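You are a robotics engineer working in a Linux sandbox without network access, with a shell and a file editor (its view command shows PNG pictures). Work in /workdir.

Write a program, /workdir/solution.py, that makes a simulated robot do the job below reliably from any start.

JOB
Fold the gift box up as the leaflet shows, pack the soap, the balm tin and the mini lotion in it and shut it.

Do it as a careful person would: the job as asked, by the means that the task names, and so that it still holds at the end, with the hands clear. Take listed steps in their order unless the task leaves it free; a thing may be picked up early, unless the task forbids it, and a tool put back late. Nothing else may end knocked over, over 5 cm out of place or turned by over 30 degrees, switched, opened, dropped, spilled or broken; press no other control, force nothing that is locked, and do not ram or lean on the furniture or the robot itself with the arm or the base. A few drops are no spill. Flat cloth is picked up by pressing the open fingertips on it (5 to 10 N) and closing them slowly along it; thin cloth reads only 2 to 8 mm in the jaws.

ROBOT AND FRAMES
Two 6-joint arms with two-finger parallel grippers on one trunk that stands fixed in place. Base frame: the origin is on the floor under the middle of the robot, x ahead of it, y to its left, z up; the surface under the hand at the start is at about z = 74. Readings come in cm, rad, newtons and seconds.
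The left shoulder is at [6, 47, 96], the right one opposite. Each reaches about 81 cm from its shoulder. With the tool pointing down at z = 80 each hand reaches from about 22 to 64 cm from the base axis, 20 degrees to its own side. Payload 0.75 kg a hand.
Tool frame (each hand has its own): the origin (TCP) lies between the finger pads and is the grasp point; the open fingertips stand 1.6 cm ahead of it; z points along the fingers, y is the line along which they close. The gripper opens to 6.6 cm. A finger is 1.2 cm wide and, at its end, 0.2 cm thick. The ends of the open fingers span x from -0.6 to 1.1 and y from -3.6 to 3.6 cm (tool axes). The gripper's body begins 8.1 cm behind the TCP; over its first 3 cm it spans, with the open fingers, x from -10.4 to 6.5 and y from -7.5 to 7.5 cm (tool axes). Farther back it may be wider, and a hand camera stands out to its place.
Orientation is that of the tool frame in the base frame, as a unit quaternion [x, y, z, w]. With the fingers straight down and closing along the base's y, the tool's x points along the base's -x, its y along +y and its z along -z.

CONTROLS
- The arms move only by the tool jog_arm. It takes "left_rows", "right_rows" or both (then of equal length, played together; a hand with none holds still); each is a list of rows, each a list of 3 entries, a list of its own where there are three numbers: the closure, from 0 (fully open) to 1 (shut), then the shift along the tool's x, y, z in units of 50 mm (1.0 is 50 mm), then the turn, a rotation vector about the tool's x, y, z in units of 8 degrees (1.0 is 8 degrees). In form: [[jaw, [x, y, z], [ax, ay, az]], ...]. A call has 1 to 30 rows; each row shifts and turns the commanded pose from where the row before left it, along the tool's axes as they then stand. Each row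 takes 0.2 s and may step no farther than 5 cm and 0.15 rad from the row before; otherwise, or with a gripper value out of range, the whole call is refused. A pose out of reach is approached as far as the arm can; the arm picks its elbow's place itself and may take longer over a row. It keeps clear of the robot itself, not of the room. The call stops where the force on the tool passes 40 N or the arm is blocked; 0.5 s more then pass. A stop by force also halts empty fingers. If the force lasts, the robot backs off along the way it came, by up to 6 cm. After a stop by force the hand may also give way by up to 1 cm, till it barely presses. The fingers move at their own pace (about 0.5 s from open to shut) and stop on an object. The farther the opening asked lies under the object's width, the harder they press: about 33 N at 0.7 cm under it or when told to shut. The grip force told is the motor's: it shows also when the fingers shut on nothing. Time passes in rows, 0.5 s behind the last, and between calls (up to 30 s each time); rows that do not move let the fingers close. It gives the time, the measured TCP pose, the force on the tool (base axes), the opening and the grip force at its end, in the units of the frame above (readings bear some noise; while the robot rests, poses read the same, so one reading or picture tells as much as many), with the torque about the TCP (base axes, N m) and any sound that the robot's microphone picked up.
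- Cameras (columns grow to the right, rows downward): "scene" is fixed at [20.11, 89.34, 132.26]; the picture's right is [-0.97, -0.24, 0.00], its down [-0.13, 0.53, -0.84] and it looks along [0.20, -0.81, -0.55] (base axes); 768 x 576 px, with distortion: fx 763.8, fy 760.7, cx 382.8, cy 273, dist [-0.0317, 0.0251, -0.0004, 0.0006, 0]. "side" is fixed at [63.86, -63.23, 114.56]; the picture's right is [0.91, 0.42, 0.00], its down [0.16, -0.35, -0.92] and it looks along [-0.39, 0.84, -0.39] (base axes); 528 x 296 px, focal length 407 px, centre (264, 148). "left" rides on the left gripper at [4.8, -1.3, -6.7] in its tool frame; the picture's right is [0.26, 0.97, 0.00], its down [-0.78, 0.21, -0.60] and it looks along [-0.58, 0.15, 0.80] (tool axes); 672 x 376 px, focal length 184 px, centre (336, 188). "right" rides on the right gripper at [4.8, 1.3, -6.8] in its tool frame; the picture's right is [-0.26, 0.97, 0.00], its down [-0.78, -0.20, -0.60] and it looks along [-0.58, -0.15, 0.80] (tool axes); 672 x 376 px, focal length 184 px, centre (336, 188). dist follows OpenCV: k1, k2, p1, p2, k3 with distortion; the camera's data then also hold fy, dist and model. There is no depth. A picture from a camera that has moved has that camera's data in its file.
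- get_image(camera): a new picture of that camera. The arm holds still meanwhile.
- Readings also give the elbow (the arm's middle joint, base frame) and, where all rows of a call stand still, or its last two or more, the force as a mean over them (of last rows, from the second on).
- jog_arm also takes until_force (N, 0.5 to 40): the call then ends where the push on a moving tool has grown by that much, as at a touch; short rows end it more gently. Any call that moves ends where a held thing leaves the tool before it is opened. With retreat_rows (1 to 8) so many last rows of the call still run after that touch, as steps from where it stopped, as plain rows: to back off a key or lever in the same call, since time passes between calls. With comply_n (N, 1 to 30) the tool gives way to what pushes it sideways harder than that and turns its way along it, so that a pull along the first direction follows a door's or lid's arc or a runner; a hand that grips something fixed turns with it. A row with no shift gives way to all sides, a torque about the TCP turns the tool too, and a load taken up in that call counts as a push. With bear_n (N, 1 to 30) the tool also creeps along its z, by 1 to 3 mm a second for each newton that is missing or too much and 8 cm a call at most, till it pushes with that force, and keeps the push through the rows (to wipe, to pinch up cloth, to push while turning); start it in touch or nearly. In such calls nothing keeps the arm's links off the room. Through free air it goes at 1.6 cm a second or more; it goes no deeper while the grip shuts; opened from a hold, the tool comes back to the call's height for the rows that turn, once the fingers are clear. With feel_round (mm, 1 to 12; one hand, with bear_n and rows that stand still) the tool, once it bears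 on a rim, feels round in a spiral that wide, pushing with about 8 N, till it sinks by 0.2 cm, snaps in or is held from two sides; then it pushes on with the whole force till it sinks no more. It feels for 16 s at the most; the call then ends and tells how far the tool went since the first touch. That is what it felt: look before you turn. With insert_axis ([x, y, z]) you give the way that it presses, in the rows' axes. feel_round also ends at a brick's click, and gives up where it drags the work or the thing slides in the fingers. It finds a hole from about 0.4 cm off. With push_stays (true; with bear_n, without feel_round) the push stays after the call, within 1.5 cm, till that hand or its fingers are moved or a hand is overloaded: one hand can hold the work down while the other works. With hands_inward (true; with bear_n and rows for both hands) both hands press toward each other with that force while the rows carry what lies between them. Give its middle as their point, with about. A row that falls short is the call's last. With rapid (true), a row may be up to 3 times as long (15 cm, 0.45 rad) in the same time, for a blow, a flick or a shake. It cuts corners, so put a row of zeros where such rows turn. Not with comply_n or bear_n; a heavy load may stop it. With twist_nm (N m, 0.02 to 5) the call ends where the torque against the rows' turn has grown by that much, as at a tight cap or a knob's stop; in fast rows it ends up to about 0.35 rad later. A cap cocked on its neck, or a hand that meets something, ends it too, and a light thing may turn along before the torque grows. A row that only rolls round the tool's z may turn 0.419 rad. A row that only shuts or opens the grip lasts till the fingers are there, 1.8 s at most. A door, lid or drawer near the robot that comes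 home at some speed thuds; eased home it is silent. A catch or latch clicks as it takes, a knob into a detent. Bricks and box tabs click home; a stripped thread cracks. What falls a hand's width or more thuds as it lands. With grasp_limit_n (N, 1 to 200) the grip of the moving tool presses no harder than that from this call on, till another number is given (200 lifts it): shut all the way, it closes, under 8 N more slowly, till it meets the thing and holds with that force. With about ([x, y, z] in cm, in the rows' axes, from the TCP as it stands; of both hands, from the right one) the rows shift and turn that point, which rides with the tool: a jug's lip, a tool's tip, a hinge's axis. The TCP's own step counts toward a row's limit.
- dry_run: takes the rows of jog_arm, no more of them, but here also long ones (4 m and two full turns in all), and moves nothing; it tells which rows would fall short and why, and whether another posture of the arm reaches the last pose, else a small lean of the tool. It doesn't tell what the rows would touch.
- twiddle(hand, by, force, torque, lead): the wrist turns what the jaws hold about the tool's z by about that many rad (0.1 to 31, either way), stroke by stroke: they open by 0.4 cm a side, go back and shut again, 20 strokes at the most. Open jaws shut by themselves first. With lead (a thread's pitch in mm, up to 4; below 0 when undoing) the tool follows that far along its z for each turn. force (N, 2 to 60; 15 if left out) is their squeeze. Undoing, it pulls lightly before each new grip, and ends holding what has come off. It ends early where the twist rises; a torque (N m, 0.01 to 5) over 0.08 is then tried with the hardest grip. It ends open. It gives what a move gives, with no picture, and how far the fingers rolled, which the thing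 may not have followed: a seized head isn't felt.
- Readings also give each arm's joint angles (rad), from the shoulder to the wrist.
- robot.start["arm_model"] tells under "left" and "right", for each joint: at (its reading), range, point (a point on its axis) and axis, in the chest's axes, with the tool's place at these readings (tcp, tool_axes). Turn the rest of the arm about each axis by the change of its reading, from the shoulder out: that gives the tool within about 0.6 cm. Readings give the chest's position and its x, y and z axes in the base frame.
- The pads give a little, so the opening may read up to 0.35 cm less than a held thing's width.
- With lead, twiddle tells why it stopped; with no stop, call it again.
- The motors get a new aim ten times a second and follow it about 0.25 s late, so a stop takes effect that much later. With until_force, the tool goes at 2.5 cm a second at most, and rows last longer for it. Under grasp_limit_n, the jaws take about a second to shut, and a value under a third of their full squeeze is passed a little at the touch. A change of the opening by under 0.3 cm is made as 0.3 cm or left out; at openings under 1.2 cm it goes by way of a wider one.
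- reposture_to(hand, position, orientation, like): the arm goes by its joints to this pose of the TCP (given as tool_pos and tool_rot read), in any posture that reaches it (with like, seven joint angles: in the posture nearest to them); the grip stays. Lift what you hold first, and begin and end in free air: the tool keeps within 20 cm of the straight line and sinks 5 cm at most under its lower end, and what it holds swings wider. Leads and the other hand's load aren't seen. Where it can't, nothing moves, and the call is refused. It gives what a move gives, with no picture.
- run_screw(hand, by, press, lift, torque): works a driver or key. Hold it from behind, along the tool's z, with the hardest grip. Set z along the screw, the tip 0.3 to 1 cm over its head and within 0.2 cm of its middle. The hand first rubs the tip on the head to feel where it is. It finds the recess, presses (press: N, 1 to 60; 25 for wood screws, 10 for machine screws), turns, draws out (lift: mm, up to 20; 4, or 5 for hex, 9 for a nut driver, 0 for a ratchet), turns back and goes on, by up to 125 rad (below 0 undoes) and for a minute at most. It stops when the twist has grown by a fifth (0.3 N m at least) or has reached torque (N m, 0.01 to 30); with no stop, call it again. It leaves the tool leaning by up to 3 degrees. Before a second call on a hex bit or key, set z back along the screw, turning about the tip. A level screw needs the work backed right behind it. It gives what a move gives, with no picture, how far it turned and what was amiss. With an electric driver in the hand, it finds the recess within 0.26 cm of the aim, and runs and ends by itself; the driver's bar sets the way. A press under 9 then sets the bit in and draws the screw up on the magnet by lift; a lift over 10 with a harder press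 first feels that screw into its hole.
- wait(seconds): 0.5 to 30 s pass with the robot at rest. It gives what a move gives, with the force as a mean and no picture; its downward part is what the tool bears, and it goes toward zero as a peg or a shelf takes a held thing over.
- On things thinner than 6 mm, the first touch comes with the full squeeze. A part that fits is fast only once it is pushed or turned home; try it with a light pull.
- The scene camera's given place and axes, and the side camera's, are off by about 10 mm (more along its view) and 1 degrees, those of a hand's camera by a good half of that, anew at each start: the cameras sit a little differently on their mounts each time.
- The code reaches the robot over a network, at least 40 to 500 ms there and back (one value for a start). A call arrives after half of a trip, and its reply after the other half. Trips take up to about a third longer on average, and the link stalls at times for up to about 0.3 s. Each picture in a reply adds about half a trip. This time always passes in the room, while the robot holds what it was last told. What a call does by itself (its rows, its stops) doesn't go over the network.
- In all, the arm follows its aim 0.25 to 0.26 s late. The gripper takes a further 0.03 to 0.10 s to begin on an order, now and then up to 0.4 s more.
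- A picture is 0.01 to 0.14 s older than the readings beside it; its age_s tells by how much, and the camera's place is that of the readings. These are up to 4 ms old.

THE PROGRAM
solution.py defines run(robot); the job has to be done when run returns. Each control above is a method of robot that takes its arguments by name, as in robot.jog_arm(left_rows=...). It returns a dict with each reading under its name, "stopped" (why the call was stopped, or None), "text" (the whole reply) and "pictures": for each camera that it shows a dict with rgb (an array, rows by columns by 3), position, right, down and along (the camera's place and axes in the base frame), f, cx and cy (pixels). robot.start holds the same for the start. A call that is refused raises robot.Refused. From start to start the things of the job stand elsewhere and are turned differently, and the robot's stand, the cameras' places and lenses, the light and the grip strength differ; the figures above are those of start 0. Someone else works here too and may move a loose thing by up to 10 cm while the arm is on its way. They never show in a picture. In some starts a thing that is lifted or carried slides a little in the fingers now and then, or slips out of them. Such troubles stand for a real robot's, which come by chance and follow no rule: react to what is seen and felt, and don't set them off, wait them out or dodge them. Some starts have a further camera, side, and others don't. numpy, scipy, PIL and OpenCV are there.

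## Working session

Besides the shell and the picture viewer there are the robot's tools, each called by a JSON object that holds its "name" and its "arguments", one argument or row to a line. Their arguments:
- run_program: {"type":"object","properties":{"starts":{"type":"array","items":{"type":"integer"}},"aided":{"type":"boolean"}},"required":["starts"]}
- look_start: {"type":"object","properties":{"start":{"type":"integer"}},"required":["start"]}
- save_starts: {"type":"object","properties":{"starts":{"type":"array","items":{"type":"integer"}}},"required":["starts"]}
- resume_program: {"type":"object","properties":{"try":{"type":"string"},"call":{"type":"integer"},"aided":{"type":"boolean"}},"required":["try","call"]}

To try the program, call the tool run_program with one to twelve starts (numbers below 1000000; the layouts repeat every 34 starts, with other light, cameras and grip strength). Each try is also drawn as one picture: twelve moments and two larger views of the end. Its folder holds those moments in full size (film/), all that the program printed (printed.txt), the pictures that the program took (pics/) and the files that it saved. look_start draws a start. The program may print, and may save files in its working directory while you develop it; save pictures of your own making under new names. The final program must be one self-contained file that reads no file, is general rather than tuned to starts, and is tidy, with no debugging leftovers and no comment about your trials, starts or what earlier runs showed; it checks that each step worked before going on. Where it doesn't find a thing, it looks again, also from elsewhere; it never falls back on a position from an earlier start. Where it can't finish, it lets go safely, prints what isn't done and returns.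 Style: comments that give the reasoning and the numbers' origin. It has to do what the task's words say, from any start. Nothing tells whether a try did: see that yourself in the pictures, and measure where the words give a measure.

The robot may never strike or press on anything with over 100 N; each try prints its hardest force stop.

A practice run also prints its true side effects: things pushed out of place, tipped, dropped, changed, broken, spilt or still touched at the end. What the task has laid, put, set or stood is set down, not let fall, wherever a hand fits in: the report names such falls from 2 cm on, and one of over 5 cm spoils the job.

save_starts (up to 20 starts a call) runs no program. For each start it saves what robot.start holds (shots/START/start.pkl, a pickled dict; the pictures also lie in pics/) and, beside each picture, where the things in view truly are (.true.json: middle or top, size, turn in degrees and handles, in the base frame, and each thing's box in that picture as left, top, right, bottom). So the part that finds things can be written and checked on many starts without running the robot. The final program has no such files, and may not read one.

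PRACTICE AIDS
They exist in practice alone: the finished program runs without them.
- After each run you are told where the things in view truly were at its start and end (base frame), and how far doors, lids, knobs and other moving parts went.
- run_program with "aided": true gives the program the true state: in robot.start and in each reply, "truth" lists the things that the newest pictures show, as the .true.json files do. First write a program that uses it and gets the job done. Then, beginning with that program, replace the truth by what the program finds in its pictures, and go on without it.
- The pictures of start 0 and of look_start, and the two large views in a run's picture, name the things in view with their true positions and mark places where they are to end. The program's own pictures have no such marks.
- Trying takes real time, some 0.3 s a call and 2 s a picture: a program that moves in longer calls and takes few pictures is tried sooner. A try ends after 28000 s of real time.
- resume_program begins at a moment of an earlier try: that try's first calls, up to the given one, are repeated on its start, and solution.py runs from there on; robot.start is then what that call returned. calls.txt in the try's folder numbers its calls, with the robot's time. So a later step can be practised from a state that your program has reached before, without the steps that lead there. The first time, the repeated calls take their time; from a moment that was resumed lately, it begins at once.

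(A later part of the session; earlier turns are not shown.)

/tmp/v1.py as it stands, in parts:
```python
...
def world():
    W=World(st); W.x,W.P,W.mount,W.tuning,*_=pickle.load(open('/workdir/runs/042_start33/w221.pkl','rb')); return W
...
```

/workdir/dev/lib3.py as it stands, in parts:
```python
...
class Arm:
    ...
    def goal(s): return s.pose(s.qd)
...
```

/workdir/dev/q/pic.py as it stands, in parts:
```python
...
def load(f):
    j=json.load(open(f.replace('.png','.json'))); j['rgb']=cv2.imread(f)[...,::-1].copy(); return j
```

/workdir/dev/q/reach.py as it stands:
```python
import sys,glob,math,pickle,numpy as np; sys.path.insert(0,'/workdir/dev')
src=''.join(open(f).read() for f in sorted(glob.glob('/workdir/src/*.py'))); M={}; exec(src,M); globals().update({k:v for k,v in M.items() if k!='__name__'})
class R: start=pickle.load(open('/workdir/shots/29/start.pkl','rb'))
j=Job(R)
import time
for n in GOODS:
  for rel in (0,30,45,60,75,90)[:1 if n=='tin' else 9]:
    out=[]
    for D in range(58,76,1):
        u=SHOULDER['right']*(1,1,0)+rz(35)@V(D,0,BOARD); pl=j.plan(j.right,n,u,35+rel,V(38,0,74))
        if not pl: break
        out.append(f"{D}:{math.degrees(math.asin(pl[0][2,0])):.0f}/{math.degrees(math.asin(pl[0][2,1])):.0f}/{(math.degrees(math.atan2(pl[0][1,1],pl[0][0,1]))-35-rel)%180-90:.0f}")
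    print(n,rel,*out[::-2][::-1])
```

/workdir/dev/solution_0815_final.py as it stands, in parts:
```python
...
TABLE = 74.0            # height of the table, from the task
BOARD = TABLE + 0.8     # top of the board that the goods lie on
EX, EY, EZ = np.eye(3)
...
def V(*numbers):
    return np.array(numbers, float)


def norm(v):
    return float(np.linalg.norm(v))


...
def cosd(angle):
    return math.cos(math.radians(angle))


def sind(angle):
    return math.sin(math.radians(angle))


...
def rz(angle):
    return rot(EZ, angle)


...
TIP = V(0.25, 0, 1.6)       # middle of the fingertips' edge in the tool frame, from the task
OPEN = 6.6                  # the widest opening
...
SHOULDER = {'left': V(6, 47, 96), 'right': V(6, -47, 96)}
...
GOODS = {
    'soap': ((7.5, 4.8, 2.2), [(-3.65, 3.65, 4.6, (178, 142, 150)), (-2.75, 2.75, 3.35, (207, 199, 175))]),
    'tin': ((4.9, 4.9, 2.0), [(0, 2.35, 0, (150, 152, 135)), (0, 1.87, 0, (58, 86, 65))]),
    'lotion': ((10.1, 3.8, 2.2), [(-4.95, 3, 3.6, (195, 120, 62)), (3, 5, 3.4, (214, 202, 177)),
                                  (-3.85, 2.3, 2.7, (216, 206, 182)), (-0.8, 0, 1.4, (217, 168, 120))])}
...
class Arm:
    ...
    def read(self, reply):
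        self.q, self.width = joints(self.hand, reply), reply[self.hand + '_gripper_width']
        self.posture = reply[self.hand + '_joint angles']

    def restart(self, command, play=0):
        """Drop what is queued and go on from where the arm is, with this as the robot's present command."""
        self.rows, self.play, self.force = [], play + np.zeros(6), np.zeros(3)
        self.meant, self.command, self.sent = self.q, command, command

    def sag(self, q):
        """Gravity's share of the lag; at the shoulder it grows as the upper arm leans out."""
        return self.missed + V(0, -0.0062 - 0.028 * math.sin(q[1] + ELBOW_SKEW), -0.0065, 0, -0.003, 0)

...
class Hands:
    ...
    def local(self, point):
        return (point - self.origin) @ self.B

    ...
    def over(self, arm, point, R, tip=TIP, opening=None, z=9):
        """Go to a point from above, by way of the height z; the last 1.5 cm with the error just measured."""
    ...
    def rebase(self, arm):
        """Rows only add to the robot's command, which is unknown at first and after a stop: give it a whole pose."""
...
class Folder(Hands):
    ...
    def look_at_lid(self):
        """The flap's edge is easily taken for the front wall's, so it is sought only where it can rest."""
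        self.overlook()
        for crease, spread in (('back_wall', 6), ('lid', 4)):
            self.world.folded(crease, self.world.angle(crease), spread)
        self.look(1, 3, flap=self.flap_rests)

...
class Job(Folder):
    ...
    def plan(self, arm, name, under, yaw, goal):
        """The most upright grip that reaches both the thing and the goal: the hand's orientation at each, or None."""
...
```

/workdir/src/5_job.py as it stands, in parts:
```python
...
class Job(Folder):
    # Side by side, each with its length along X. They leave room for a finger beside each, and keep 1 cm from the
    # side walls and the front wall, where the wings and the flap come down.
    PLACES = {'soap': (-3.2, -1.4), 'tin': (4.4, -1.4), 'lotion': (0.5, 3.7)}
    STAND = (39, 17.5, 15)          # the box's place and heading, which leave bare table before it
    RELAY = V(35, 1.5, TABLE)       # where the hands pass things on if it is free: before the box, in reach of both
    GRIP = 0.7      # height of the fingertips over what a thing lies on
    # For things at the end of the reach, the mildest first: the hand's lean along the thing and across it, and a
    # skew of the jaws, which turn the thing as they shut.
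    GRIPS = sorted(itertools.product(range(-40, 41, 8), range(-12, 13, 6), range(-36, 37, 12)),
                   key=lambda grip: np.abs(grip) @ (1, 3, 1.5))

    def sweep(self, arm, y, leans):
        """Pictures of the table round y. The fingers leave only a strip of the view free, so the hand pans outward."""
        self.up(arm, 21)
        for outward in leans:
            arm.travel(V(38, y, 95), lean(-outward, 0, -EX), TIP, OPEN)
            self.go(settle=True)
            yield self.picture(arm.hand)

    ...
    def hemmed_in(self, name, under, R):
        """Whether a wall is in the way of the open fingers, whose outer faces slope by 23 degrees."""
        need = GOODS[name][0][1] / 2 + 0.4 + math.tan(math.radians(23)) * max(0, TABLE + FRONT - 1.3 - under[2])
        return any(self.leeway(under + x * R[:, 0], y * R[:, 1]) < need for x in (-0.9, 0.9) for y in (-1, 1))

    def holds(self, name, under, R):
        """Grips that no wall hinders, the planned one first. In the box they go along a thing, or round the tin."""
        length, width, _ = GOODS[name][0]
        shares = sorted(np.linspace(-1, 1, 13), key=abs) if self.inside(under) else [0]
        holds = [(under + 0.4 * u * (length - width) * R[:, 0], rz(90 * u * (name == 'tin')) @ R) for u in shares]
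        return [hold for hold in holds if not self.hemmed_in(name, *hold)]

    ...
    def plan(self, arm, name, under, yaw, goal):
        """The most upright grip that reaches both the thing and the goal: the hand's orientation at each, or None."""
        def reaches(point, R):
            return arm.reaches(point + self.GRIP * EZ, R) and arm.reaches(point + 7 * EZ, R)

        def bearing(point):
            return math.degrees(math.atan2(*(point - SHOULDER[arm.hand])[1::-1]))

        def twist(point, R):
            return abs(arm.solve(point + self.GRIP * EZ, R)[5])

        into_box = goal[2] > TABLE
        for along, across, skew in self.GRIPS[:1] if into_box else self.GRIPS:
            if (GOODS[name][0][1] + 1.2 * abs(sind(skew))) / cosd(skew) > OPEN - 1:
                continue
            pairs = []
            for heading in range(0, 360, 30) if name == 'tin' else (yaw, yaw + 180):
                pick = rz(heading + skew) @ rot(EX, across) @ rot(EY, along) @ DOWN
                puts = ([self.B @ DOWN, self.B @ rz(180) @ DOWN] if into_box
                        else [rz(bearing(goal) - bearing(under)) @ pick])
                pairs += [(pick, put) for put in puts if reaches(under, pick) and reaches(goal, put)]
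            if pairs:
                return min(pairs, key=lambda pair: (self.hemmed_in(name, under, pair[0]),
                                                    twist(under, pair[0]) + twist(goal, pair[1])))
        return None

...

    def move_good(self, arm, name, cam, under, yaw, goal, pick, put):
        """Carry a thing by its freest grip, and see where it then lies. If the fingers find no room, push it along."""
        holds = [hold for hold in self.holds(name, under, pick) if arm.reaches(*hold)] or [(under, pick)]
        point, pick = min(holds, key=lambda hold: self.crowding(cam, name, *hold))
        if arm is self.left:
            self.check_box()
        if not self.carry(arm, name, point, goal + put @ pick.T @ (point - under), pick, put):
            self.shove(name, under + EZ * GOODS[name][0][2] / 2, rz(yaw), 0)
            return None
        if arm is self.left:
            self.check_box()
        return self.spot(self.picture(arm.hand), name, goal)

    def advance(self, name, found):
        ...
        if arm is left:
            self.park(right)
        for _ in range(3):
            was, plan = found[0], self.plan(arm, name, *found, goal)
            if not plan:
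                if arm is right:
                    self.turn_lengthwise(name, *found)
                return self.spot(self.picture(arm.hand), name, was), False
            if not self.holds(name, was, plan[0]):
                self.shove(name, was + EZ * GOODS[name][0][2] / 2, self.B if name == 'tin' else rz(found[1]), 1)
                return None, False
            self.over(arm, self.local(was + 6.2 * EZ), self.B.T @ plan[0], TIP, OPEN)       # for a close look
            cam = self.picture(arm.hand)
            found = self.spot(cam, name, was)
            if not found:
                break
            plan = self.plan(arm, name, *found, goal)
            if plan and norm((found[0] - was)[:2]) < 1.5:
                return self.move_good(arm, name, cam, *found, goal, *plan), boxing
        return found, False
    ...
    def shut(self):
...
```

```bash
cd /workdir; python3 dev/q/reach.py; for d in runs/100_start233 runs/115_start267 runs/063_start29; do echo $d; dev/pl $d 2>/dev/null | sed -n '/pack lotion/,/shut/p' | cut -c1-170; done; cat dev/x_draw.py dev/x_nudge.py dev/x_lotion.py
```

```text
soap 0 58:0/0/0 60:-8/0/0 62:-8/0/0 64:-16/0/0 66:-24/0/0 68:-24/-6/12 70:-39/-12/-12
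soap 30 59:0/0/0 61:-8/0/0 63:-16/0/0 65:-24/0/0 67:-32/0/0 69:-40/0/0 71:40/6/0
soap 45 58:0/0/0 60:-8/0/0 62:-16/0/0 64:-24/0/0 66:-32/0/0 68:-32/0/-12 70:-40/-6/-12
soap 60 59:0/0/0 61:8/0/-0 63:-24/0/0 65:24/6/-0 67:-31/-12/0 69:31/12/-12
soap 75 58:0/0/0 60:-8/0/0 62:-8/-6/0 64:-8/-12/0 66:-23/-12/-12
soap 90 58:0/0/0 60:0/-6/0 62:0/-12/0 64:0/-12/0
tin 0 59:0/0/-5 61:-8/0/-5 63:-16/0/-5 65:-16/0/-5 67:-24/0/-5 69:32/0/25 71:-39/12/-35
lotion 0 59:0/0/0 61:-8/0/0 63:-16/0/0 65:-16/0/0 67:-24/0/0 69:-31/-12/0 71:-39/-12/36
lotion 30 59:0/0/0 61:-8/0/0 63:-16/0/0 65:-24/0/0 67:-32/0/0 69:-40/0/0 71:40/6/0
lotion 45 59:0/0/0 61:-8/0/0 63:-16/0/0 65:-24/0/0 67:-40/0/0 69:-40/0/-12 71:40/0/-24
lotion 60 59:0/0/0 61:8/0/-0 63:-24/0/0 65:24/6/-0 67:-31/-12/0 69:40/0/-24 71:-39/-12/-24
lotion 75 58:0/0/0 60:-8/0/0 62:-8/-6/0 64:-8/-12/0 66:-40/0/-24 68:-40/0/-36 70:31/12/-36
lotion 90 58:0/0/0 60:0/-6/0 62:0/-12/0 64:0/-12/0 66:-23/-12/-24 68:-31/-12/-36
runs/100_start233
-- #348 t=723 pack lotion
#351 FIND lotion right span 26 z 74.8 61.1,-5.3,74.8 yaw 284 | 61.6,-5.5,75.9 yaw -164.0 T0
#357 FIND tin right span 15 z 74.8 44.2,16.8,74.8 yaw -8 | 44.3,16.8,75.3 yaw -166.0 T0
#360 FIND lotion right span 1.2 z 74.8 none | 61.6,-5.5,75.9 yaw -164.0 T0
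#360 BODY lotion n1 sc -0.56 56.1,-7.2,75.9 T0 | 61.6,-5.5,75.9 T0
#360 FIND lotion right span 12 z 74.8 61.6,-5.0,74.8 yaw 286 | 61.6,-5.5,75.9 yaw -164.0 T0
#363 grasp<carry r 16.4,-26.8,2.4 e 0.4,-0.1,0.3 F 3,1,4 w3.50 | -0.1,-0.1,-0.1  
#364 lift_to<carry r -8.2,-14.3,5.1 e 0.0,-0.5,-0.5 F 4,2,-4 w3.50 | -0.1,-0.1,-0.1  
#367 set_down<carry r -8.2,-13.6,1.4 e -0.0,0.2,0.2 F -3,-3,5 w3.50 | -0.1,-0.1,-0.1  
#368 set_down<carry r -8.4,-13.6,10.0 e -0.2,0.2,-0.0 F -1,0,-1 w4.41 | -0.1,-0.1,-0.1  
#369 FIND lotion right span 1.2 z 74.0 none | 34.6,2.0,75.1 yaw -162.0 T0
#369 BODY lotion n1 sc 0.67 34.5,2.5,75.1 T0 | 34.6,2.0,75.1 T0
#373 FIND lotion left span 1.2 z 74.0 none | 30.3,-3.0,75.1 yaw -164.0 T0
#373 BODY lotion n1 sc 0.04 30.3,-1.5,75.1 T0 | 30.3,-3.0,75.1 T0
#373 FIND lotion left span 12 z 74.0 30.5,-2.7,74.0 yaw 286 | 30.3,-3.0,75.1 yaw -164.0 T0
#376 FIND lotion left span 1.2 z 74.0 30.3,-3.0,74.0 yaw 286 | 30.3,-3.0,75.1 yaw -164.0 T0
#378 CHECK Sl!Sl!Sl!
#381 grasp<carry l -13.7,-17.0,0.4 e 0.1,0.0,-0.3 F 1,1,3 w3.61 | -0.0,-0.0,-0.1  
#382 lift_to<carry l 0.5,3.5,6.8 e -0.0,-0.2,-0.1 F 2,-3,-2 w3.59 | -0.0,-0.0,-0.1  
#385 set_down<carry l 0.5,3.9,0.9 e -0.0,0.1,-0.1 F -0,-1,2 w3.59 | -0.0,-0.0,-0.1  
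#386 set_down<carry l 0.5,3.9,9.9 e -0.0,0.2,-0.1 F 0,-0,-2 w4.50 | -0.0,-0.0,-0.1  
#389 FIND lotion left span 1.2 z 74.3 38.7,20.8,74.3 yaw 14 | 38.8,20.7,75.4 yaw -76.0 T0
#390 pack<run l 0.2,2.1,13.9 e 0.2,0.1,-0.1 F 1,0,-2 | -0.0,-0.1,-0.1  
#391 FIND soap left span 1.2 z 74.3 36.8,14.6,74.3 yaw 12 | 36.8,14.5,75.4 yaw -168.0 T0
#391 FIND tin left span 1.2 z 74.3 44.3,16.8,74.3 yaw -8 | 44.3,16.8,75.3 yaw -166.0 T0
#391 FIND lotion left span 1.2 z 74.3 38.7,20.6,74.3 yaw 14 | 38.8,20.7,75.4 yaw -76.0 T0
== #391 t=791 shut
runs/115_start267
-- #339 t=729 pack lotion
#342 FIND lotion right span 26 z 74.8 61.1,-5.1,74.8 yaw 284 | 61.6,-5.4,75.9 yaw -164.0 T0
#351 FIND lotion right span 1.2 z 74.8 none | 61.6,-5.4,75.9 yaw -164.0 T0
#351 BODY lotion n1 sc -0.51 56.1,-6.8,75.9 T0 | 61.6,-5.4,75.9 T0
#351 FIND lotion right span 12 z 74.8 61.6,-4.9,74.8 yaw 286 | 61.6,-5.4,75.9 yaw -164.0 T0
#354 grasp<carry r 16.1,-27.2,2.2 e 0.3,0.1,0.2 F 6,2,5 w3.73 | -0.1,-0.1,0.2  
#355 lift_to<carry r -8.4,-14.9,4.9 e -0.2,-0.7,-0.6 F 2,2,-3 w3.65 | -0.1,-0.1,0.2  
#358 set_down<carry r -7.8,-14.1,1.5 e 0.5,0.2,0.3 F 0,1,1 w3.65 | -0.1,-0.1,0.2  
#359 set_down<carry r -8.5,-14.2,9.6 e -0.2,0.0,-0.4 F -1,-0,-2 w4.55 | -0.1,-0.1,0.2  
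#360 FIND lotion right span 1.2 z 74.0 none | 35.1,1.5,75.1 yaw -157.0 T0
#360 BODY lotion n1 sc 0.67 34.9,2.3,75.1 T0 | 35.1,1.5,75.1 T0
#364 FIND lotion left span 1.2 z 74.0 35.0,1.5,74.0 yaw 293 | 35.1,1.5,75.1 yaw -157.0 T0
#366 CHECK Sl!Sl!Sl!
#369 grasp<carry l -8.4,-14.4,0.7 e -0.1,-0.1,0.0 F 1,-1,7 w3.60 | -0.1,-0.2,0.2  
#370 lift_to<carry l 0.4,3.7,6.7 e -0.1,0.1,-0.2 F 2,-3,-1 w3.60 | -0.1,-0.2,0.2  
#373 set_down<carry l 0.3,3.8,1.2 e -0.2,0.1,0.2 F -5,5,12 w3.60 | -0.1,-0.2,0.2  
#374 set_down<carry l 0.6,3.7,9.8 e 0.1,0.0,-0.2 F -0,0,-3 w4.50 | -0.1,-0.2,0.2  
#377 FIND lotion left span 1.2 z 74.3 38.2,21.0,74.3 yaw 16 | 38.3,21.1,75.4 yaw -75.0 T0
#378 pack<run l 0.1,2.0,13.8 e 0.1,0.0,-0.2 F 0,-1,-2 | -0.1,-0.1,0.2  
#379 FIND soap left span 1.2 z 74.3 36.7,15.1,74.3 yaw 12 | 36.7,14.9,75.4 yaw -169.0 T0
#379 FIND tin left span 1.2 z 74.3 43.9,17.3,74.3 yaw -8 | 44.0,17.3,75.3 yaw -165.0 T0
#379 FIND lotion left span 1.2 z 74.3 38.2,20.9,74.3 yaw 16 | 38.3,21.1,75.4 yaw -75.0 T0
== #379 t=793 shut
runs/063_start29
-- #327 t=735 pack lotion
#330 FIND lotion right span 26 z 74.8 61.2,-5.4,74.8 yaw 284 | 61.7,-5.5,75.9 yaw -164.0 T0
#339 turn_lengthwise<advance r 16.0,-22.5,8.7 e -0.2,0.1,-0.3 F -0,-1,-2 w0.00 | -0.2,-0.2,-0.8  
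#340 FIND lotion right span 1.2 z 74.8 none | 62.7,-5.6,75.9 yaw 178.0 T0
#340 FIND lotion right span 12 z 74.8 62.5,-5.2,74.8 yaw 268 | 62.7,-5.6,75.9 yaw 178.0 T0
#349 FIND lotion right span 1.2 z 74.8 none | 62.7,-5.6,75.9 yaw 178.0 T0
#349 FIND lotion right span 12 z 74.8 none | 62.7,-5.6,75.9 yaw 178.0 T0
#349 FIND lotion right span 12 z 74.0 none | 62.7,-5.6,75.9 yaw 178.0 T0
#352 FIND lotion right span 26 z 74.8 62.1,-5.3,74.8 yaw 268 | 62.7,-5.6,75.9 yaw 178.0 T0
#361 FIND lotion right span 1.2 z 74.8 none | 62.7,-5.6,75.9 yaw 178.0 T0
#361 FIND lotion right span 12 z 74.8 none | 62.7,-5.6,75.9 yaw 178.0 T0
#361 FIND lotion right span 12 z 74.0 none | 62.7,-5.6,75.9 yaw 178.0 T0
#364 FIND lotion right span 26 z 74.8 62.2,-5.3,74.8 yaw 268 | 62.7,-5.6,75.9 yaw 178.0 T0
#373 FIND lotion right span 1.2 z 74.8 none | 62.7,-5.6,75.9 yaw 178.0 T0
#373 FIND lotion right span 12 z 74.8 62.7,-5.0,74.8 yaw 267 | 62.7,-5.6,75.9 yaw 178.0 T0
#376 carry<advance r 17.0,-27.2,2.3 e 0.2,0.3,0.3 F 2,1,2 w3.66 | -0.2,-0.2,-0.8  
#377 lift_to<carry r -12.5,-11.5,4.7 e -0.0,0.5,-0.3 F 3,2,-2 w3.63 | -0.2,-0.2,-0.8  
#380 set_down<carry r -12.4,-12.1,1.3 e 0.1,-0.1,0.0 F -3,-3,6 w3.63 | -0.2,-0.2,-0.8  
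#381 set_down<carry r -12.7,-12.2,9.5 e -0.3,-0.2,-0.5 F -1,-0,-2 w4.53 | -0.2,-0.2,-0.8  
#382 FIND lotion right span 1.2 z 74.0 none | 30.5,2.0,75.1 yaw -161.0 T0
#382 FIND lotion right span 12 z 74.8 none | 30.5,2.0,75.1 yaw -161.0 T0
#382 FIND lotion right span 12 z 74.0 29.9,3.6,74.0 yaw 108 | 30.5,2.0,75.1 yaw -161.0 T0
#386 FIND lotion left span 1.2 z 74.0 30.4,2.1,74.0 yaw 290 | 30.5,2.0,75.1 yaw -161.0 T0
#389 FIND lotion left span 1.2 z 74.0 30.4,2.0,74.0 yaw 288 | 30.5,2.0,75.1 yaw -161.0 T0
#392 carry<advance l -12.7,-12.4,0.7 e -0.0,0.1,-0.0 F -0,1,5 w3.59 | -0.2,-0.2,-0.8  
#393 lift_to<carry l 0.4,3.6,6.8 e -0.1,-0.1,-0.1 F 3,-4,-2 w3.59 | -0.2,-0.2,-0.8  
#398 set_down<carry l 0.5,3.6,1.0 e 0.0,-0.1,0.1 F -1,2,5 w3.59 | -0.1,-0.1,-0.2  
#399 set_down<carry l 0.6,3.6,10.1 e 0.1,-0.1,0.1 F -0,0,-1 w4.49 | -0.1,-0.1,-0.2  
#400 FIND lotion left span 1.2 z 74.3 38.9,20.9,74.3 yaw 14 | 39.0,20.9,75.4 yaw -75.0 T0
#401 pack<run l 0.2,2.1,14.2 e 0.2,0.1,0.2 F 1,1,-2 | -0.1,-0.1,-0.2  
#402 FIND soap left span 8 z 74.3 36.3,14.7,74.3 yaw 10 | 36.3,14.6,75.4 yaw -170.0 T0
#402 FIND tin left span 8 z 74.3 43.6,17.4,74.3 yaw -8 | 43.7,17.4,75.3 yaw -160.0 T0
#402 FIND lotion left span 8 z 74.3 38.9,20.7,74.3 yaw 14 | 39.0,20.9,75.4 yaw -75.0 T0
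FINISHED t=868 -0.1,-0.1,-0.2 bw=41 fbe=87 ffe=90? fs=89 gw=87 f=59? fw=90 iw=100 nbe=86 nfe=90? ns=89 nw=86 wt=79

def draw_in(self, name, under):
    arm, top = self.right, self.local(under + EZ * GOODS[name][0][2])
    R = self.reaching(arm, top)
    way = unit(-R[:, 2] * (1, 1, 0))
    def note(w):
        self.go(); self.picture('right'); t = D['T'][name]; log(w, 'way', _f(way), 'thing', _f(self.local(V(*t['centre']) - V(*D['t0'][:2], 0)), 2), t['yaw'], t['tilt'], 'q', arm.q, 'cmd', arm.command)
    self.over(arm, top + 0.6 * EZ, R, lowest_tip(R), 0); note('over')
    self.to(arm, top, force=-1 * EZ + way); note('touch')
    self.to(arm, top + 0.2 * way, force=-4 * EZ + 2 * way); note('press')
    for k in range(1, 5):
        self.to(arm, top + k * way, force=2 * way - 4 * EZ, step=0.5); note('pull')
    self.up(arm); note('up')
    raise Stuck('test')
Job.draw_in = draw_in
D['skip']='lotion'
_l=pickle.loads
def _ld(b):
    S=_l(b); S['D']['skip']='lotion'; return S
pickle.loads=_ld
Job.GRIPS=[g for g in Job.GRIPS if abs(g[2])<=12]
D['skip']='lotion'
_l=pickle.loads
def _ld(b):
    S=_l(b); S['D']['skip']='lotion'; return S
pickle.loads=_ld
```

```bash
cd /workdir; dev/mk; echo built
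```

```text
built
```

{"name": "run_program", "arguments": {
  "starts": [1015],
  "aided": true
}}

```text
start 1015: the program ran to its end; ended at 850 s after 428 calls; force stops 0; side effects: none; picture: runs/123_start1015/film.png
truly, at the start (base frame, cm): gift box middle [42.0, 16.3, 74.1], turned -28.0 degrees; soap middle [45.0, -11.5, 75.9], turned 117.0 degrees; gift box inside top [42.1, 16.4, 74.3], turned -28.0 degrees; balm tin middle [52.9, -7.4, 75.8], turned 101.0 degrees; mini lotion middle [61.4, -5.3, 75.9], turned -164.0 degrees; gift box left side middle [32.2, 21.5, 74.1], turned to 0.0 degrees (shut 90.0, open 0.0); gift box front wall middle [37.6, 8.1, 74.1], turned to -0.0 degrees (shut 90.0, open 0.0); gift box left front ear middle [27.8, 13.1, 74.1], turned to -0.0 degrees (shut 90.0, open 0.0); gift box back wall middle [46.4, 24.5, 74.1], turned to -0.0 degrees (shut 90.0, open 0.0); gift box left back ear middle [36.6, 29.7, 74.1], turned to 0.0 degrees (shut 90.0, open 0.0); parts board middle [53.2, -8.3, 74.4], turned 111.0 degrees; gift box wall top middle [36.3, 5.6, 74.1], turned to -0.0 degrees (shut 90.0, open 0.0); gift box inner wall middle [35.0, 3.3, 74.1], turned to 0.0 degrees (shut 90.0, open 0.0); gift box right side middle [51.8, 11.0, 74.1], turned to 0.0 degrees (shut 90.0, open 0.0); gift box right front ear middle [47.2, 2.7, 74.1], turned to -0.0 degrees (shut 90.0, open 0.0); gift box right back ear middle [56.1, 19.2, 74.1], turned to 0.0 degrees (shut 90.0, open 0.0)
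truly, at the end (base frame, cm): gift box middle [39.4, 17.3, 74.1], turned 14.0 degrees; soap middle [36.5, 14.9, 75.4], turned -168.0 degrees; gift box inside top [39.3, 17.4, 74.3], turned 14.0 degrees; balm tin middle [43.7, 17.0, 75.3], turned -165.0 degrees; mini lotion middle [39.0, 21.4, 75.4], turned -76.0 degrees; gift box back wall middle [37.6, 24.1, 76.6], turned to 87.3 degrees (shut 90.0, open 0.0); gift box left back ear middle [31.9, 22.2, 76.6], turned to 89.4 degrees (shut 90.0, open 0.0); gift box right back ear middle [43.5, 25.1, 76.6], turned to 89.4 degrees (shut 90.0, open 0.0); gift box lid middle [39.2, 18.0, 78.9], turned to 92.7 degrees (shut 90.0, open 0.0); gift box left lid wing middle [31.3, 15.6, 77.1], turned to 87.7 degrees (shut 90.0, open 0.0); gift box right lid wing middle [47.3, 19.7, 77.1], turned to 87.7 degrees (shut 90.0, open 0.0); gift box left side middle [31.0, 15.1, 76.6], turned to 89.2 degrees (shut 90.0, open 0.0); gift box right side middle [47.8, 19.4, 76.6], turned to 89.2 degrees (shut 90.0, open 0.0); parts board middle [53.2, -8.3, 74.4], turned 111.0 degrees; gift box wall top middle [41.0, 10.9, 79.0], turned to 89.2 degrees (shut 90.0, open 0.0); gift box lid flap middle [40.8, 11.7, 77.0], turned to 86.9 degrees (shut 90.0, open 0.0)
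truly, parts that move: gift box left side turns from 90 (shut) to 0 (open) degrees: 0 at the start, 0 to 143.5 on the way, 89.2 at the end; gift box front wall turns from 90 (shut) to 0 (open) degrees: -0 at the start, -0.9 to 90.6 on the way, 89.4 at the end; gift box left front ear turns from 90 (shut) to 0 (open) degrees: -0 at the start, -20.8 to 150.2 on the way, 89.6 at the end; gift box back wall turns from 90 (shut) to 0 (open) degrees: -0 at the start, -1.3 to 90.5 on the way, 87.3 at the end; gift box left back ear turns from 90 (shut) to 0 (open) degrees: 0 at the start, -20.8 to 149.9 on the way, 89.4 at the end; gift box wall top turns from 90 (shut) to 0 (open) degrees: -0 at the start, -0.3 to 97.6 on the way, 89.2 at the end; gift box inner wall turns from 90 (shut) to 0 (open) degrees: 0 at the start, 0 to 108.3 on the way, 89.9 at the end; gift box right side turns from 90 (shut) to 0 (open) degrees: 0 at the start, 0 to 143.4 on the way, 89.2 at the end
finished
```

```bash
cd /workdir; dev/pl runs/123_start1015 | sed -n '/pack lotion/,/shut/p' | cut -c1-170; grep '^cal' runs/123_start1015/log.txt; ls runs/123_start1015/w*.pkl
cat > dev/q/reach2.py <<'E'
import sys,glob,math,pickle,re,numpy as np
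src=''.join(open(f).read() for f in sorted(glob.glob('/workdir/src/*.py'))); M={}; exec(src,M); globals().update({k:v for k,v in M.items() if k!='__name__'})
class R: start=pickle.load(open('/workdir/shots/29/start.pkl','rb'))
j=Job(R)
xs=[]
for d in sorted(glob.glob('/workdir/runs/1[0-2]*')):
    ws=sorted(glob.glob(d+'/w*.pkl'),key=lambda f:int(re.findall(r'w(\d+)\.pkl',f)[0]))
    if len(ws)>8: xs.append((d,pickle.load(open(ws[-1],'rb'))['x']))
print(len(xs))
def reach(n,rel):
    lo,hi=55,80
    for _ in range(6):
        D=(lo+hi)/2; u=SHOULDER['right']*(1,1,0)+rz(35)@V(D,0,BOARD)
        if j.plan(j.right,n,u,35+rel,V(38,0,74)): lo=D
        else: hi=D
    return lo
out=[]
for d,x in xs[::int(sys.argv[1]) if len(sys.argv)>1 else 1]+xs[-1:]:
    j.world.x=x; out.append([reach('lotion',69),reach('lotion',33),reach('lotion',90),reach('soap',90),reach('soap',30),reach('tin',0)])
out=np.array(out); np.set_printoptions(precision=1,suppress=True)
for p in (0,5,50,95): print(p,np.percentile(out,p,axis=0))
print(out[-1])
E
time python3 dev/q/reach2.py 3
```

```text
-- #363 t=729 pack lotion
#366 FIND lotion right span 26 z 74.8 61.2,-5.0,74.8 yaw 284 | 61.6,-5.3,75.9 yaw -164.0 T0
#372 FIND tin right span 15 z 74.8 43.7,16.9,74.8 yaw -8 | 43.8,16.9,75.3 yaw -166.0 T0
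#375 FIND lotion right span 1.2 z 74.8 none | 61.6,-5.3,75.9 yaw -164.0 T0
#375 BODY lotion n1 sc -0.49 56.2,-6.4,75.9 T0 | 61.6,-5.3,75.9 T0
#375 FIND lotion right span 12 z 74.8 61.6,-4.7,74.8 yaw 286 | 61.6,-5.3,75.9 yaw -164.0 T0
#378 grasp<carry r 16.2,-26.7,2.0 e 0.2,-0.1,-0.0 F -6,-1,2 w3.48 | -0.0,0.0,-0.3  
#381 set_down<carry r -8.3,-13.9,1.2 e -0.1,0.2,-0.1 F -0,2,-0 w3.48 | -0.0,0.0,-0.3  
#382 set_down<carry r -8.6,-14.2,9.4 e -0.4,-0.1,-0.6 F 0,-1,-1 w4.37 | -0.0,0.0,-0.3  
#383 FIND lotion right span 1.2 z 74.0 34.5,1.9,74.0 yaw 282 | 34.5,1.8,75.1 yaw -168.0 T0
#387 FIND lotion left span 1.2 z 74.0 34.5,1.8,74.0 yaw 283 | 34.5,1.8,75.1 yaw -168.0 T0
#389 CHECK Sl!Sl!Sl!
#392 grasp<carry l -8.5,-13.6,0.5 e 0.1,0.1,-0.2 F -1,2,2 w3.63 | -0.0,0.1,-0.2  
#395 set_down<carry l 0.6,3.9,1.0 e 0.1,0.1,0.0 F -1,0,6 w3.63 | -0.0,0.1,-0.2  
#396 set_down<carry l 0.6,3.9,9.9 e 0.1,0.2,-0.1 F -0,1,-2 w4.51 | -0.0,-0.0,-0.2  
#399 FIND lotion left span 1.2 z 74.3 39.1,21.3,74.3 yaw 13 | 39.2,21.3,75.4 yaw -77.0 T0
#400 pack<run l 0.1,2.2,13.8 e 0.1,0.2,-0.2 F 0,-0,-2 | -0.0,-0.1,-0.2  
#401 FIND soap left span 1.2 z 74.3 36.5,14.9,74.3 yaw 12 | 36.6,14.8,75.4 yaw -168.0 T0
#401 FIND tin left span 1.2 z 74.3 43.7,16.9,74.3 yaw -8 | 43.8,16.9,75.3 yaw -166.0 T0
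#401 FIND lotion left span 1.2 z 74.3 38.9,21.2,74.3 yaw 14 | 39.2,21.3,75.4 yaw -77.0 T0
== #401 t=787 shut
cal SLLLLLLLLRRRRRRRRS [ 1.5 -0.2 -0.  -4.2 -0.3 -0.3] [ 0.3 -0.3 -0.2  1.1 -1.3 -0.7] [-0.15 -0.02  0.  ] 42.2,16.3,-28.0
runs/123_start1015/w0.pkl
runs/123_start1015/w103.pkl
runs/123_start1015/w111.pkl
runs/123_start1015/w120.pkl
runs/123_start1015/w129.pkl
runs/123_start1015/w150.pkl
runs/123_start1015/w164.pkl
runs/123_start1015/w173.pkl
runs/123_start1015/w182.pkl
runs/123_start1015/w191.pkl
runs/123_start1015/w210.pkl
runs/123_start1015/w228.pkl
runs/123_start1015/w245.pkl
runs/123_start1015/w259.pkl
runs/123_start1015/w271.pkl
runs/123_start1015/w285.pkl
runs/123_start1015/w327.pkl
runs/123_start1015/w363.pkl
runs/123_start1015/w40.pkl
runs/123_start1015/w401.pkl
runs/123_start1015/w405.pkl
runs/123_start1015/w426.pkl
runs/123_start1015/w49.pkl
runs/123_start1015/w58.pkl
runs/123_start1015/w67.pkl
runs/123_start1015/w76.pkl
74
0 [70.2 71.  67.9 64.4 70.6 71. ]
5 [70.2 71.  68.3 64.4 70.6 71. ]
50 [70.6 71.  68.3 64.4 71.  71.4]
95 [71.4 71.4 68.3 64.8 71.3 71.4]
[71.4 71.4 68.3 64.4 70.6 71.4]
real	0m46.489s
user	0m46.520s
sys	0m0.072s
```

```bash
cd /workdir; sed -n '355,400p' runs/122_start1015/calls.txt | tr '\n' ';'; echo; ls runs/122_start1015/pics/*.png | tail -32 | xargs -n1 basename | tr '\n' ' '; cat dev/q/sheet.py; ls runs/122_start1015/film
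```

```text
355 725.9 s jog_arm;356 729.3 s jog_arm;357 730.1 s jog_arm;358 731.0 s jog_arm;359 732.9 s jog_arm;360 733.0 s get_image;361 735.5 s jog_arm;362 738.5 s jog_arm;363 739.3 s jog_arm;364 739.4 s get_image;365 739.8 s get_image;366 739.9 s get_image;367 741.5 s jog_arm;368 742.2 s jog_arm;369 743.8 s jog_arm;370 748.2 s jog_arm;371 749.0 s jog_arm;372 749.8 s jog_arm;373 751.9 s jog_arm;374 751.9 s get_image;375 752.1 s get_image;376 752.5 s get_image;377 755.2 s jog_arm;378 756.6 s jog_arm;379 756.7 s get_image;380 759.6 s jog_arm;381 759.7 s get_image;382 761.5 s jog_arm;383 761.6 s get_image;384 763.0 s jog_arm;385 763.1 s get_image;386 767.6 s jog_arm;387 768.4 s jog_arm;388 768.5 s get_image;389 772.9 s jog_arm;390 773.7 s jog_arm;391 776.2 s jog_arm;392 777.8 s jog_arm;393 779.2 s jog_arm;394 780.0 s reposture_to;395 781.4 s jog_arm;396 783.6 s jog_arm;397 784.4 s reposture_to;398 787.6 s jog_arm;399 787.7 s get_image;400 787.8 s get_image;
361_left.png 362_scene.png 363_left.png 371_scene.png 372_left.png 373_left.png 376_right.png 378_scene.png 380_right.png 382_right.png 385_right.png 393_right.png 397_left.png 398_scene.png 399_left.png 407_scene.png 408_left.png 409_left.png 412_right.png 414_scene.png 416_right.png 418_right.png 421_right.png 432_scene.png 433_left.png 436_left.png 439_right.png 441_scene.png 443_scene.png 445_right.png 447_right.png 450_right.png """sheet.py RUNDIR name name ... -> /tmp/show.png"""
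import sys,cv2,numpy as np
d=sys.argv[1]; ims=[]
for n in sys.argv[2:]:
    im=cv2.imread(f'{d}/pics/{n}.png')
    im=cv2.resize(im,(640,360)) if 'scene' not in n else cv2.resize(im[130:490,60:700],(640,360))
    cv2.putText(im,n,(5,20),0,0.7,(0,255,255),2); ims.append(im)
while len(ims)%2: ims.append(ims[0]*0)
cv2.imwrite('/tmp/show.png',np.vstack([np.hstack(ims[i:i+2]) for i in range(0,len(ims),2)]))
00_0s.png
01_56s.png
02_112s.png
03_179s.png
04_242s.png
05_406s.png
06_473s.png
07_564s.png
08_649s.png
09_709s.png
10_808s.png
11_839s.png
```

```bash
cd /workdir; python3 dev/q/sheet.py runs/122_start1015 418_right 421_right 432_scene 439_right 441_scene 445_right 447_right 450_right
```

```text
(no output)
```

View /tmp/show.png

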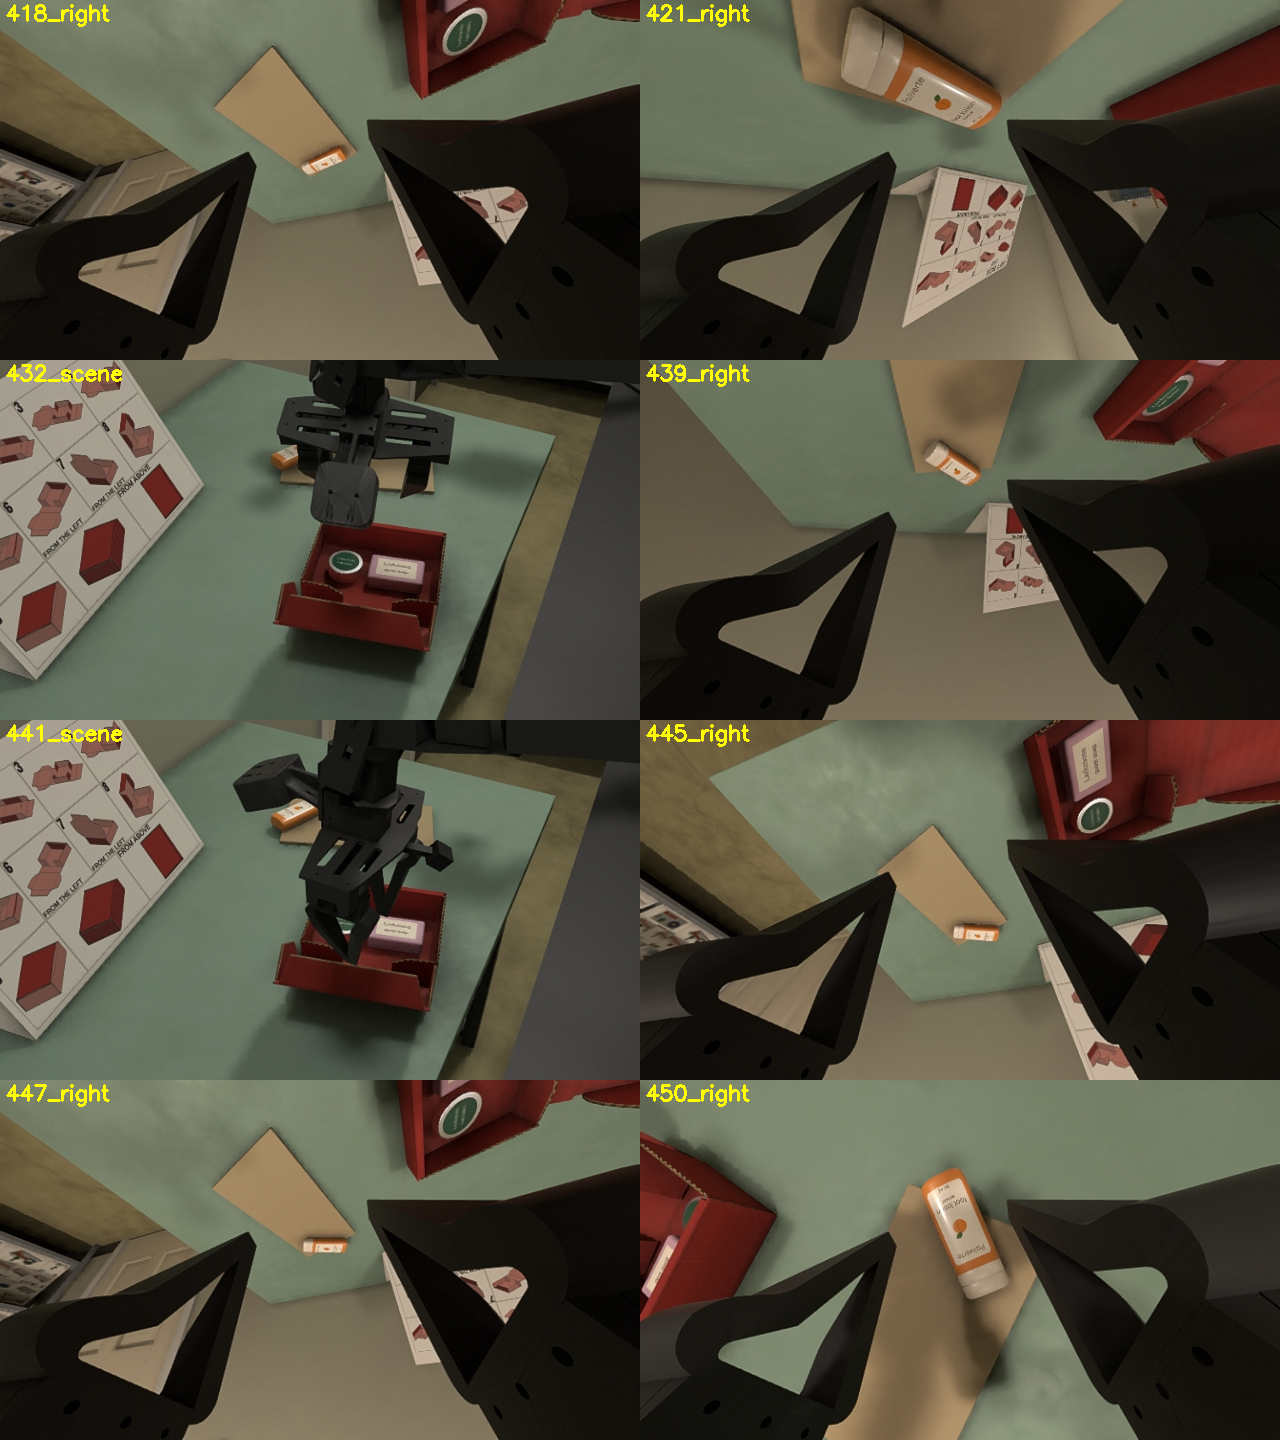

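```bash
cd /workdir; python3 - <<'E'
p='src/5_job.py'; s=open(p).read()
def rep(a,b):
    global s
    assert s.count(a)==1,(s.count(a),a); s=s.replace(a,b)
rep('''    # For things at the end of the reach, the mildest first: the hand's lean along the thing and across it, and a
    # skew of the jaws, which turn the thing as they shut.
    GRIPS = sorted(itertools.product(range(-40, 41, 8), range(-12, 13, 6), range(-36, 37, 12)),
                   key=lambda grip: np.abs(grip) @ (1, 3, 1.5))
''','''    # For things at the end of the reach, the mildest first: the hand's lean along the thing (less on the side of its
    # big camera) and across it; a skew of the jaws, which turn the thing as they shut; a shift toward its near end.
    GRIPS = sorted(itertools.product(range(-40, 33, 8), range(-12, 13, 6), range(-36, 37, 12), (0, 0.25, 0.5)),
                   key=lambda grip: np.abs(grip) @ (1, 3, 1.5, 60))
''')
rep('''        """The most upright grip that reaches both the thing and the goal: the hand's orientation at each, or None."""
''','''        """The mildest grip that reaches the thing and the goal: its point, the hand's orientation at each; or None."""
''')
rep('''        into_box = goal[2] > TABLE
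        for along, across, skew in self.GRIPS[:1] if into_box else self.GRIPS:
            if (GOODS[name][0][1] + 1.2 * abs(sind(skew))) / cosd(skew) > OPEN - 1:
                continue
            pairs = []
''','''        into_box, (length, width, _), axis = goal[2] > TABLE, GOODS[name][0], rz(yaw) @ EX
        inward = axis * np.sign(axis @ (SHOULDER[arm.hand] - under))
        for along, across, skew, shift in self.GRIPS[:1] if into_box else self.GRIPS:
            # Skewed jaws need more opening, and near an end one of them would miss the thing.
            if (width + 1.2 * abs(sind(skew))) / cosd(skew) > OPEN - 1 or shift * abs(skew) > 10:
                continue
            point, pairs = under + shift * (length - width) * inward, []
''')
rep('''for put in puts if reaches(under, pick) and reaches(goal, put)]
            if pairs:
                return min(pairs, key=lambda pair: (self.hemmed_in(name, under, pair[0]),
                                                    twist(under, pair[0]) + twist(goal, pair[1])))
''','''for put in puts if reaches(point, pick) and reaches(goal, put)]
            if pairs:
                return point, *min(pairs, key=lambda pair: (self.hemmed_in(name, point, pair[0]),
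                                                            twist(point, pair[0]) + twist(goal, pair[1])))
''')
rep('''    def move_good(self, arm, name, cam, under, yaw, goal, pick, put):''','''    def move_good(self, arm, name, cam, under, yaw, goal, point, pick, put):''')
rep('''self.holds(name, under, pick) if arm.reaches(*hold)] or [(under, pick)]''','''self.holds(name, point, pick) if arm.reaches(*hold)] or [(point, pick)]''')
rep('''            if not self.holds(name, was, plan[0]):''','''            point, pick, _ = plan
            if not self.holds(name, point, pick):''')
rep('''self.over(arm, self.local(was + 6.2 * EZ), self.B.T @ plan[0], TIP, OPEN)       # for a close look''','''self.over(arm, self.local(point + 6.2 * EZ), self.B.T @ pick, TIP, OPEN)        # for a close look''')
open(p,'w').write(s)
E
cat > dev/q/reach.py <<'E'
import sys,glob,math,pickle,numpy as np,time
src=''.join(open(f).read() for f in sorted(glob.glob('/workdir/src/*.py'))); M={}; exec(src,M); globals().update({k:v for k,v in M.items() if k!='__name__'})
class R: start=pickle.load(open('/workdir/shots/29/start.pkl','rb'))
j=Job(R)
for n in GOODS:
  for rel in (0,30,45,60,69,80,90)[:1 if n=='tin' else 9]:
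    out=[]
    for D in range(58,79,1):
        t=time.time(); u=SHOULDER['right']*(1,1,0)+rz(35)@V(D,0,BOARD); pl=j.plan(j.right,n,u,35+rel,V(38,0,74)); t=time.time()-t
        if not pl: break
        p=pl[1]
        out.append(f"{D}:{math.degrees(math.asin(p[2,0])):.0f}/{math.degrees(math.asin(p[2,1])):.0f}/{(math.degrees(math.atan2(p[1,1],p[0,1]))-35-rel)%180-90:.0f}/{norm(pl[0]-u):.1f}")
    print(n,rel,*out[4:],f'{t:.1f}s')
E
python3 dev/q/reach.py; python3 --version; grep -n "plan(" src/*.py dev/debug.py
```

```text
soap 0 62:-8/0/0/0.0 63:-16/0/0/0.0 64:-16/0/0/0.0 65:-16/0/0/0.0 66:-24/0/0/0.0 67:-24/0/0/0.0 68:-24/0/0/0.7 69:-24/0/0/1.4 70:-31/-12/0/0.7 71:-31/-12/0/1.4 0.1s
soap 30 62:8/0/0/0.0 63:-16/0/0/0.0 64:-16/0/0/0.0 65:-24/0/0/0.0 66:-24/0/0/0.0 67:-32/0/0/0.0 68:-32/0/0/0.0 69:-40/0/0/0.0 70:-40/0/0/0.7 71:-40/-6/0/0.7 0.1s
soap 45 62:-16/0/0/0.0 63:-16/0/0/0.0 64:-24/0/0/0.0 65:-24/0/0/0.0 66:-32/0/0/0.0 67:-40/0/0/0.0 68:-32/0/-12/0.0 69:-40/0/-12/0.0 70:-40/-6/-12/0.0 71:-40/-6/-12/1.4 0.1s
soap 60 62:-16/0/0/0.0 63:-24/0/0/0.0 64:-16/-6/0/0.0 65:24/6/-0/0.0 66:32/0/-12/0.0 67:-31/-12/0/0.0 68:-40/-6/-12/0.0 69:31/12/-12/0.0 0.1s
soap 69 62:-8/-6/0/0.0 63:-16/-6/0/0.0 64:-8/-12/0/0.0 65:-16/-12/0/0.0 66:-32/-6/-12/0.0 67:-23/-12/-12/0.0 68:-31/-12/-12/1.4 0.1s
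soap 80 62:-8/-6/0/0.0 63:0/-12/0/0.0 64:0/12/0/0.0 65:-16/-12/-12/0.0 0.1s
soap 90 62:0/-12/0/0.0 63:0/-12/0/0.0 64:0/-12/0/0.0 0.1s
tin 0 62:-8/0/-5/0.0 63:-16/0/-5/0.0 64:-16/0/-5/0.0 65:-16/0/-5/0.0 66:-24/0/-5/0.0 67:-24/0/-5/0.0 68:-32/0/25/0.0 69:32/0/25/0.0 70:-40/0/25/0.0 71:-39/12/-35/0.0 0.3s
lotion 0 62:-8/0/0/0.0 63:-16/0/0/0.0 64:-16/0/0/0.0 65:-16/0/0/0.0 66:-24/0/0/0.0 67:-24/0/0/0.0 68:-24/0/0/1.6 69:-24/0/0/1.6 70:-24/0/0/3.1 71:-31/-12/0/1.6 72:-40/0/-24/1.6 73:-31/-12/0/3.1 0.1s
lotion 30 62:8/0/0/0.0 63:-16/0/0/0.0 64:-16/0/0/0.0 65:-24/0/0/0.0 66:-24/0/0/0.0 67:-32/0/0/0.0 68:-32/0/0/0.0 69:-40/0/0/0.0 70:-40/0/0/1.6 71:-40/0/0/1.6 72:-40/0/0/3.1 73:-40/-6/0/3.1 0.1s
lotion 45 62:-16/0/0/0.0 63:-16/0/0/0.0 64:-24/0/0/0.0 65:-24/0/0/0.0 66:-32/0/0/0.0 67:-40/0/0/0.0 68:-32/0/-12/0.0 69:-40/0/-12/0.0 70:-40/0/-12/1.6 71:-40/0/-12/3.2 72:-40/-6/-12/3.2 0.1s
lotion 60 62:-16/0/0/0.0 63:-24/0/0/0.0 64:-16/-6/0/0.0 65:24/6/-0/0.0 66:32/0/-12/0.0 67:-31/-12/0/0.0 68:-40/-6/-12/0.0 69:-32/0/-36/0.0 70:-40/-6/-24/0.0 71:-40/0/-36/1.6 0.1s
lotion 69 62:-8/-6/0/0.0 63:-16/-6/0/0.0 64:-8/-12/0/0.0 65:-16/-12/0/0.0 66:-32/-6/-12/0.0 67:-40/0/-24/0.0 68:-32/0/-36/0.0 69:-40/0/-36/0.0 70:-40/-6/-36/0.0 0.1s
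lotion 80 62:-8/-6/0/0.0 63:0/-12/0/0.0 64:0/12/0/0.0 65:-16/-12/-12/0.0 66:-32/-6/-24/0.0 67:-40/0/-36/0.0 68:32/6/-36/0.0 69:-31/-12/-36/0.0 70:-39/-12/-36/0.0 0.1s
lotion 90 62:0/-12/0/0.0 63:0/-12/0/0.0 64:0/-12/0/0.0 65:-16/-12/-24/0.0 66:-23/-12/-24/0.0 67:-23/-12/-36/0.0 68:-31/-12/-36/0.0 0.1s
Python 3.13.15
src/5_job.py:191:    def plan(self, arm, name, under, yaw, goal):
src/5_job.py:321:        arm = left if self.plan(left, name, *found, goal) else right
src/5_job.py:329:            was, plan = found[0], self.plan(arm, name, *found, goal)
src/5_job.py:343:            plan = self.plan(arm, name, *found, goal)
```

```bash
cd /workdir; cat > dev/x_re.py <<'E'
_l=pickle.loads
def _ld(b):
    S=_l(b); S['D']['skip']='lotion'; return S
pickle.loads=_ld
_pk=Job.pack
def _pack(s):
    for a in s.arms:
        a.read(s.robot.start); a.restart(a.q+a.sag(a.q)); s.rebase(a)
    s.look_at_lid(); _pk(s)
Job.pack=_pack
E
dev/mk runs/123_start1015/w363.pkl stop=shut dev/x_re.py
```

```text
(no output)
```

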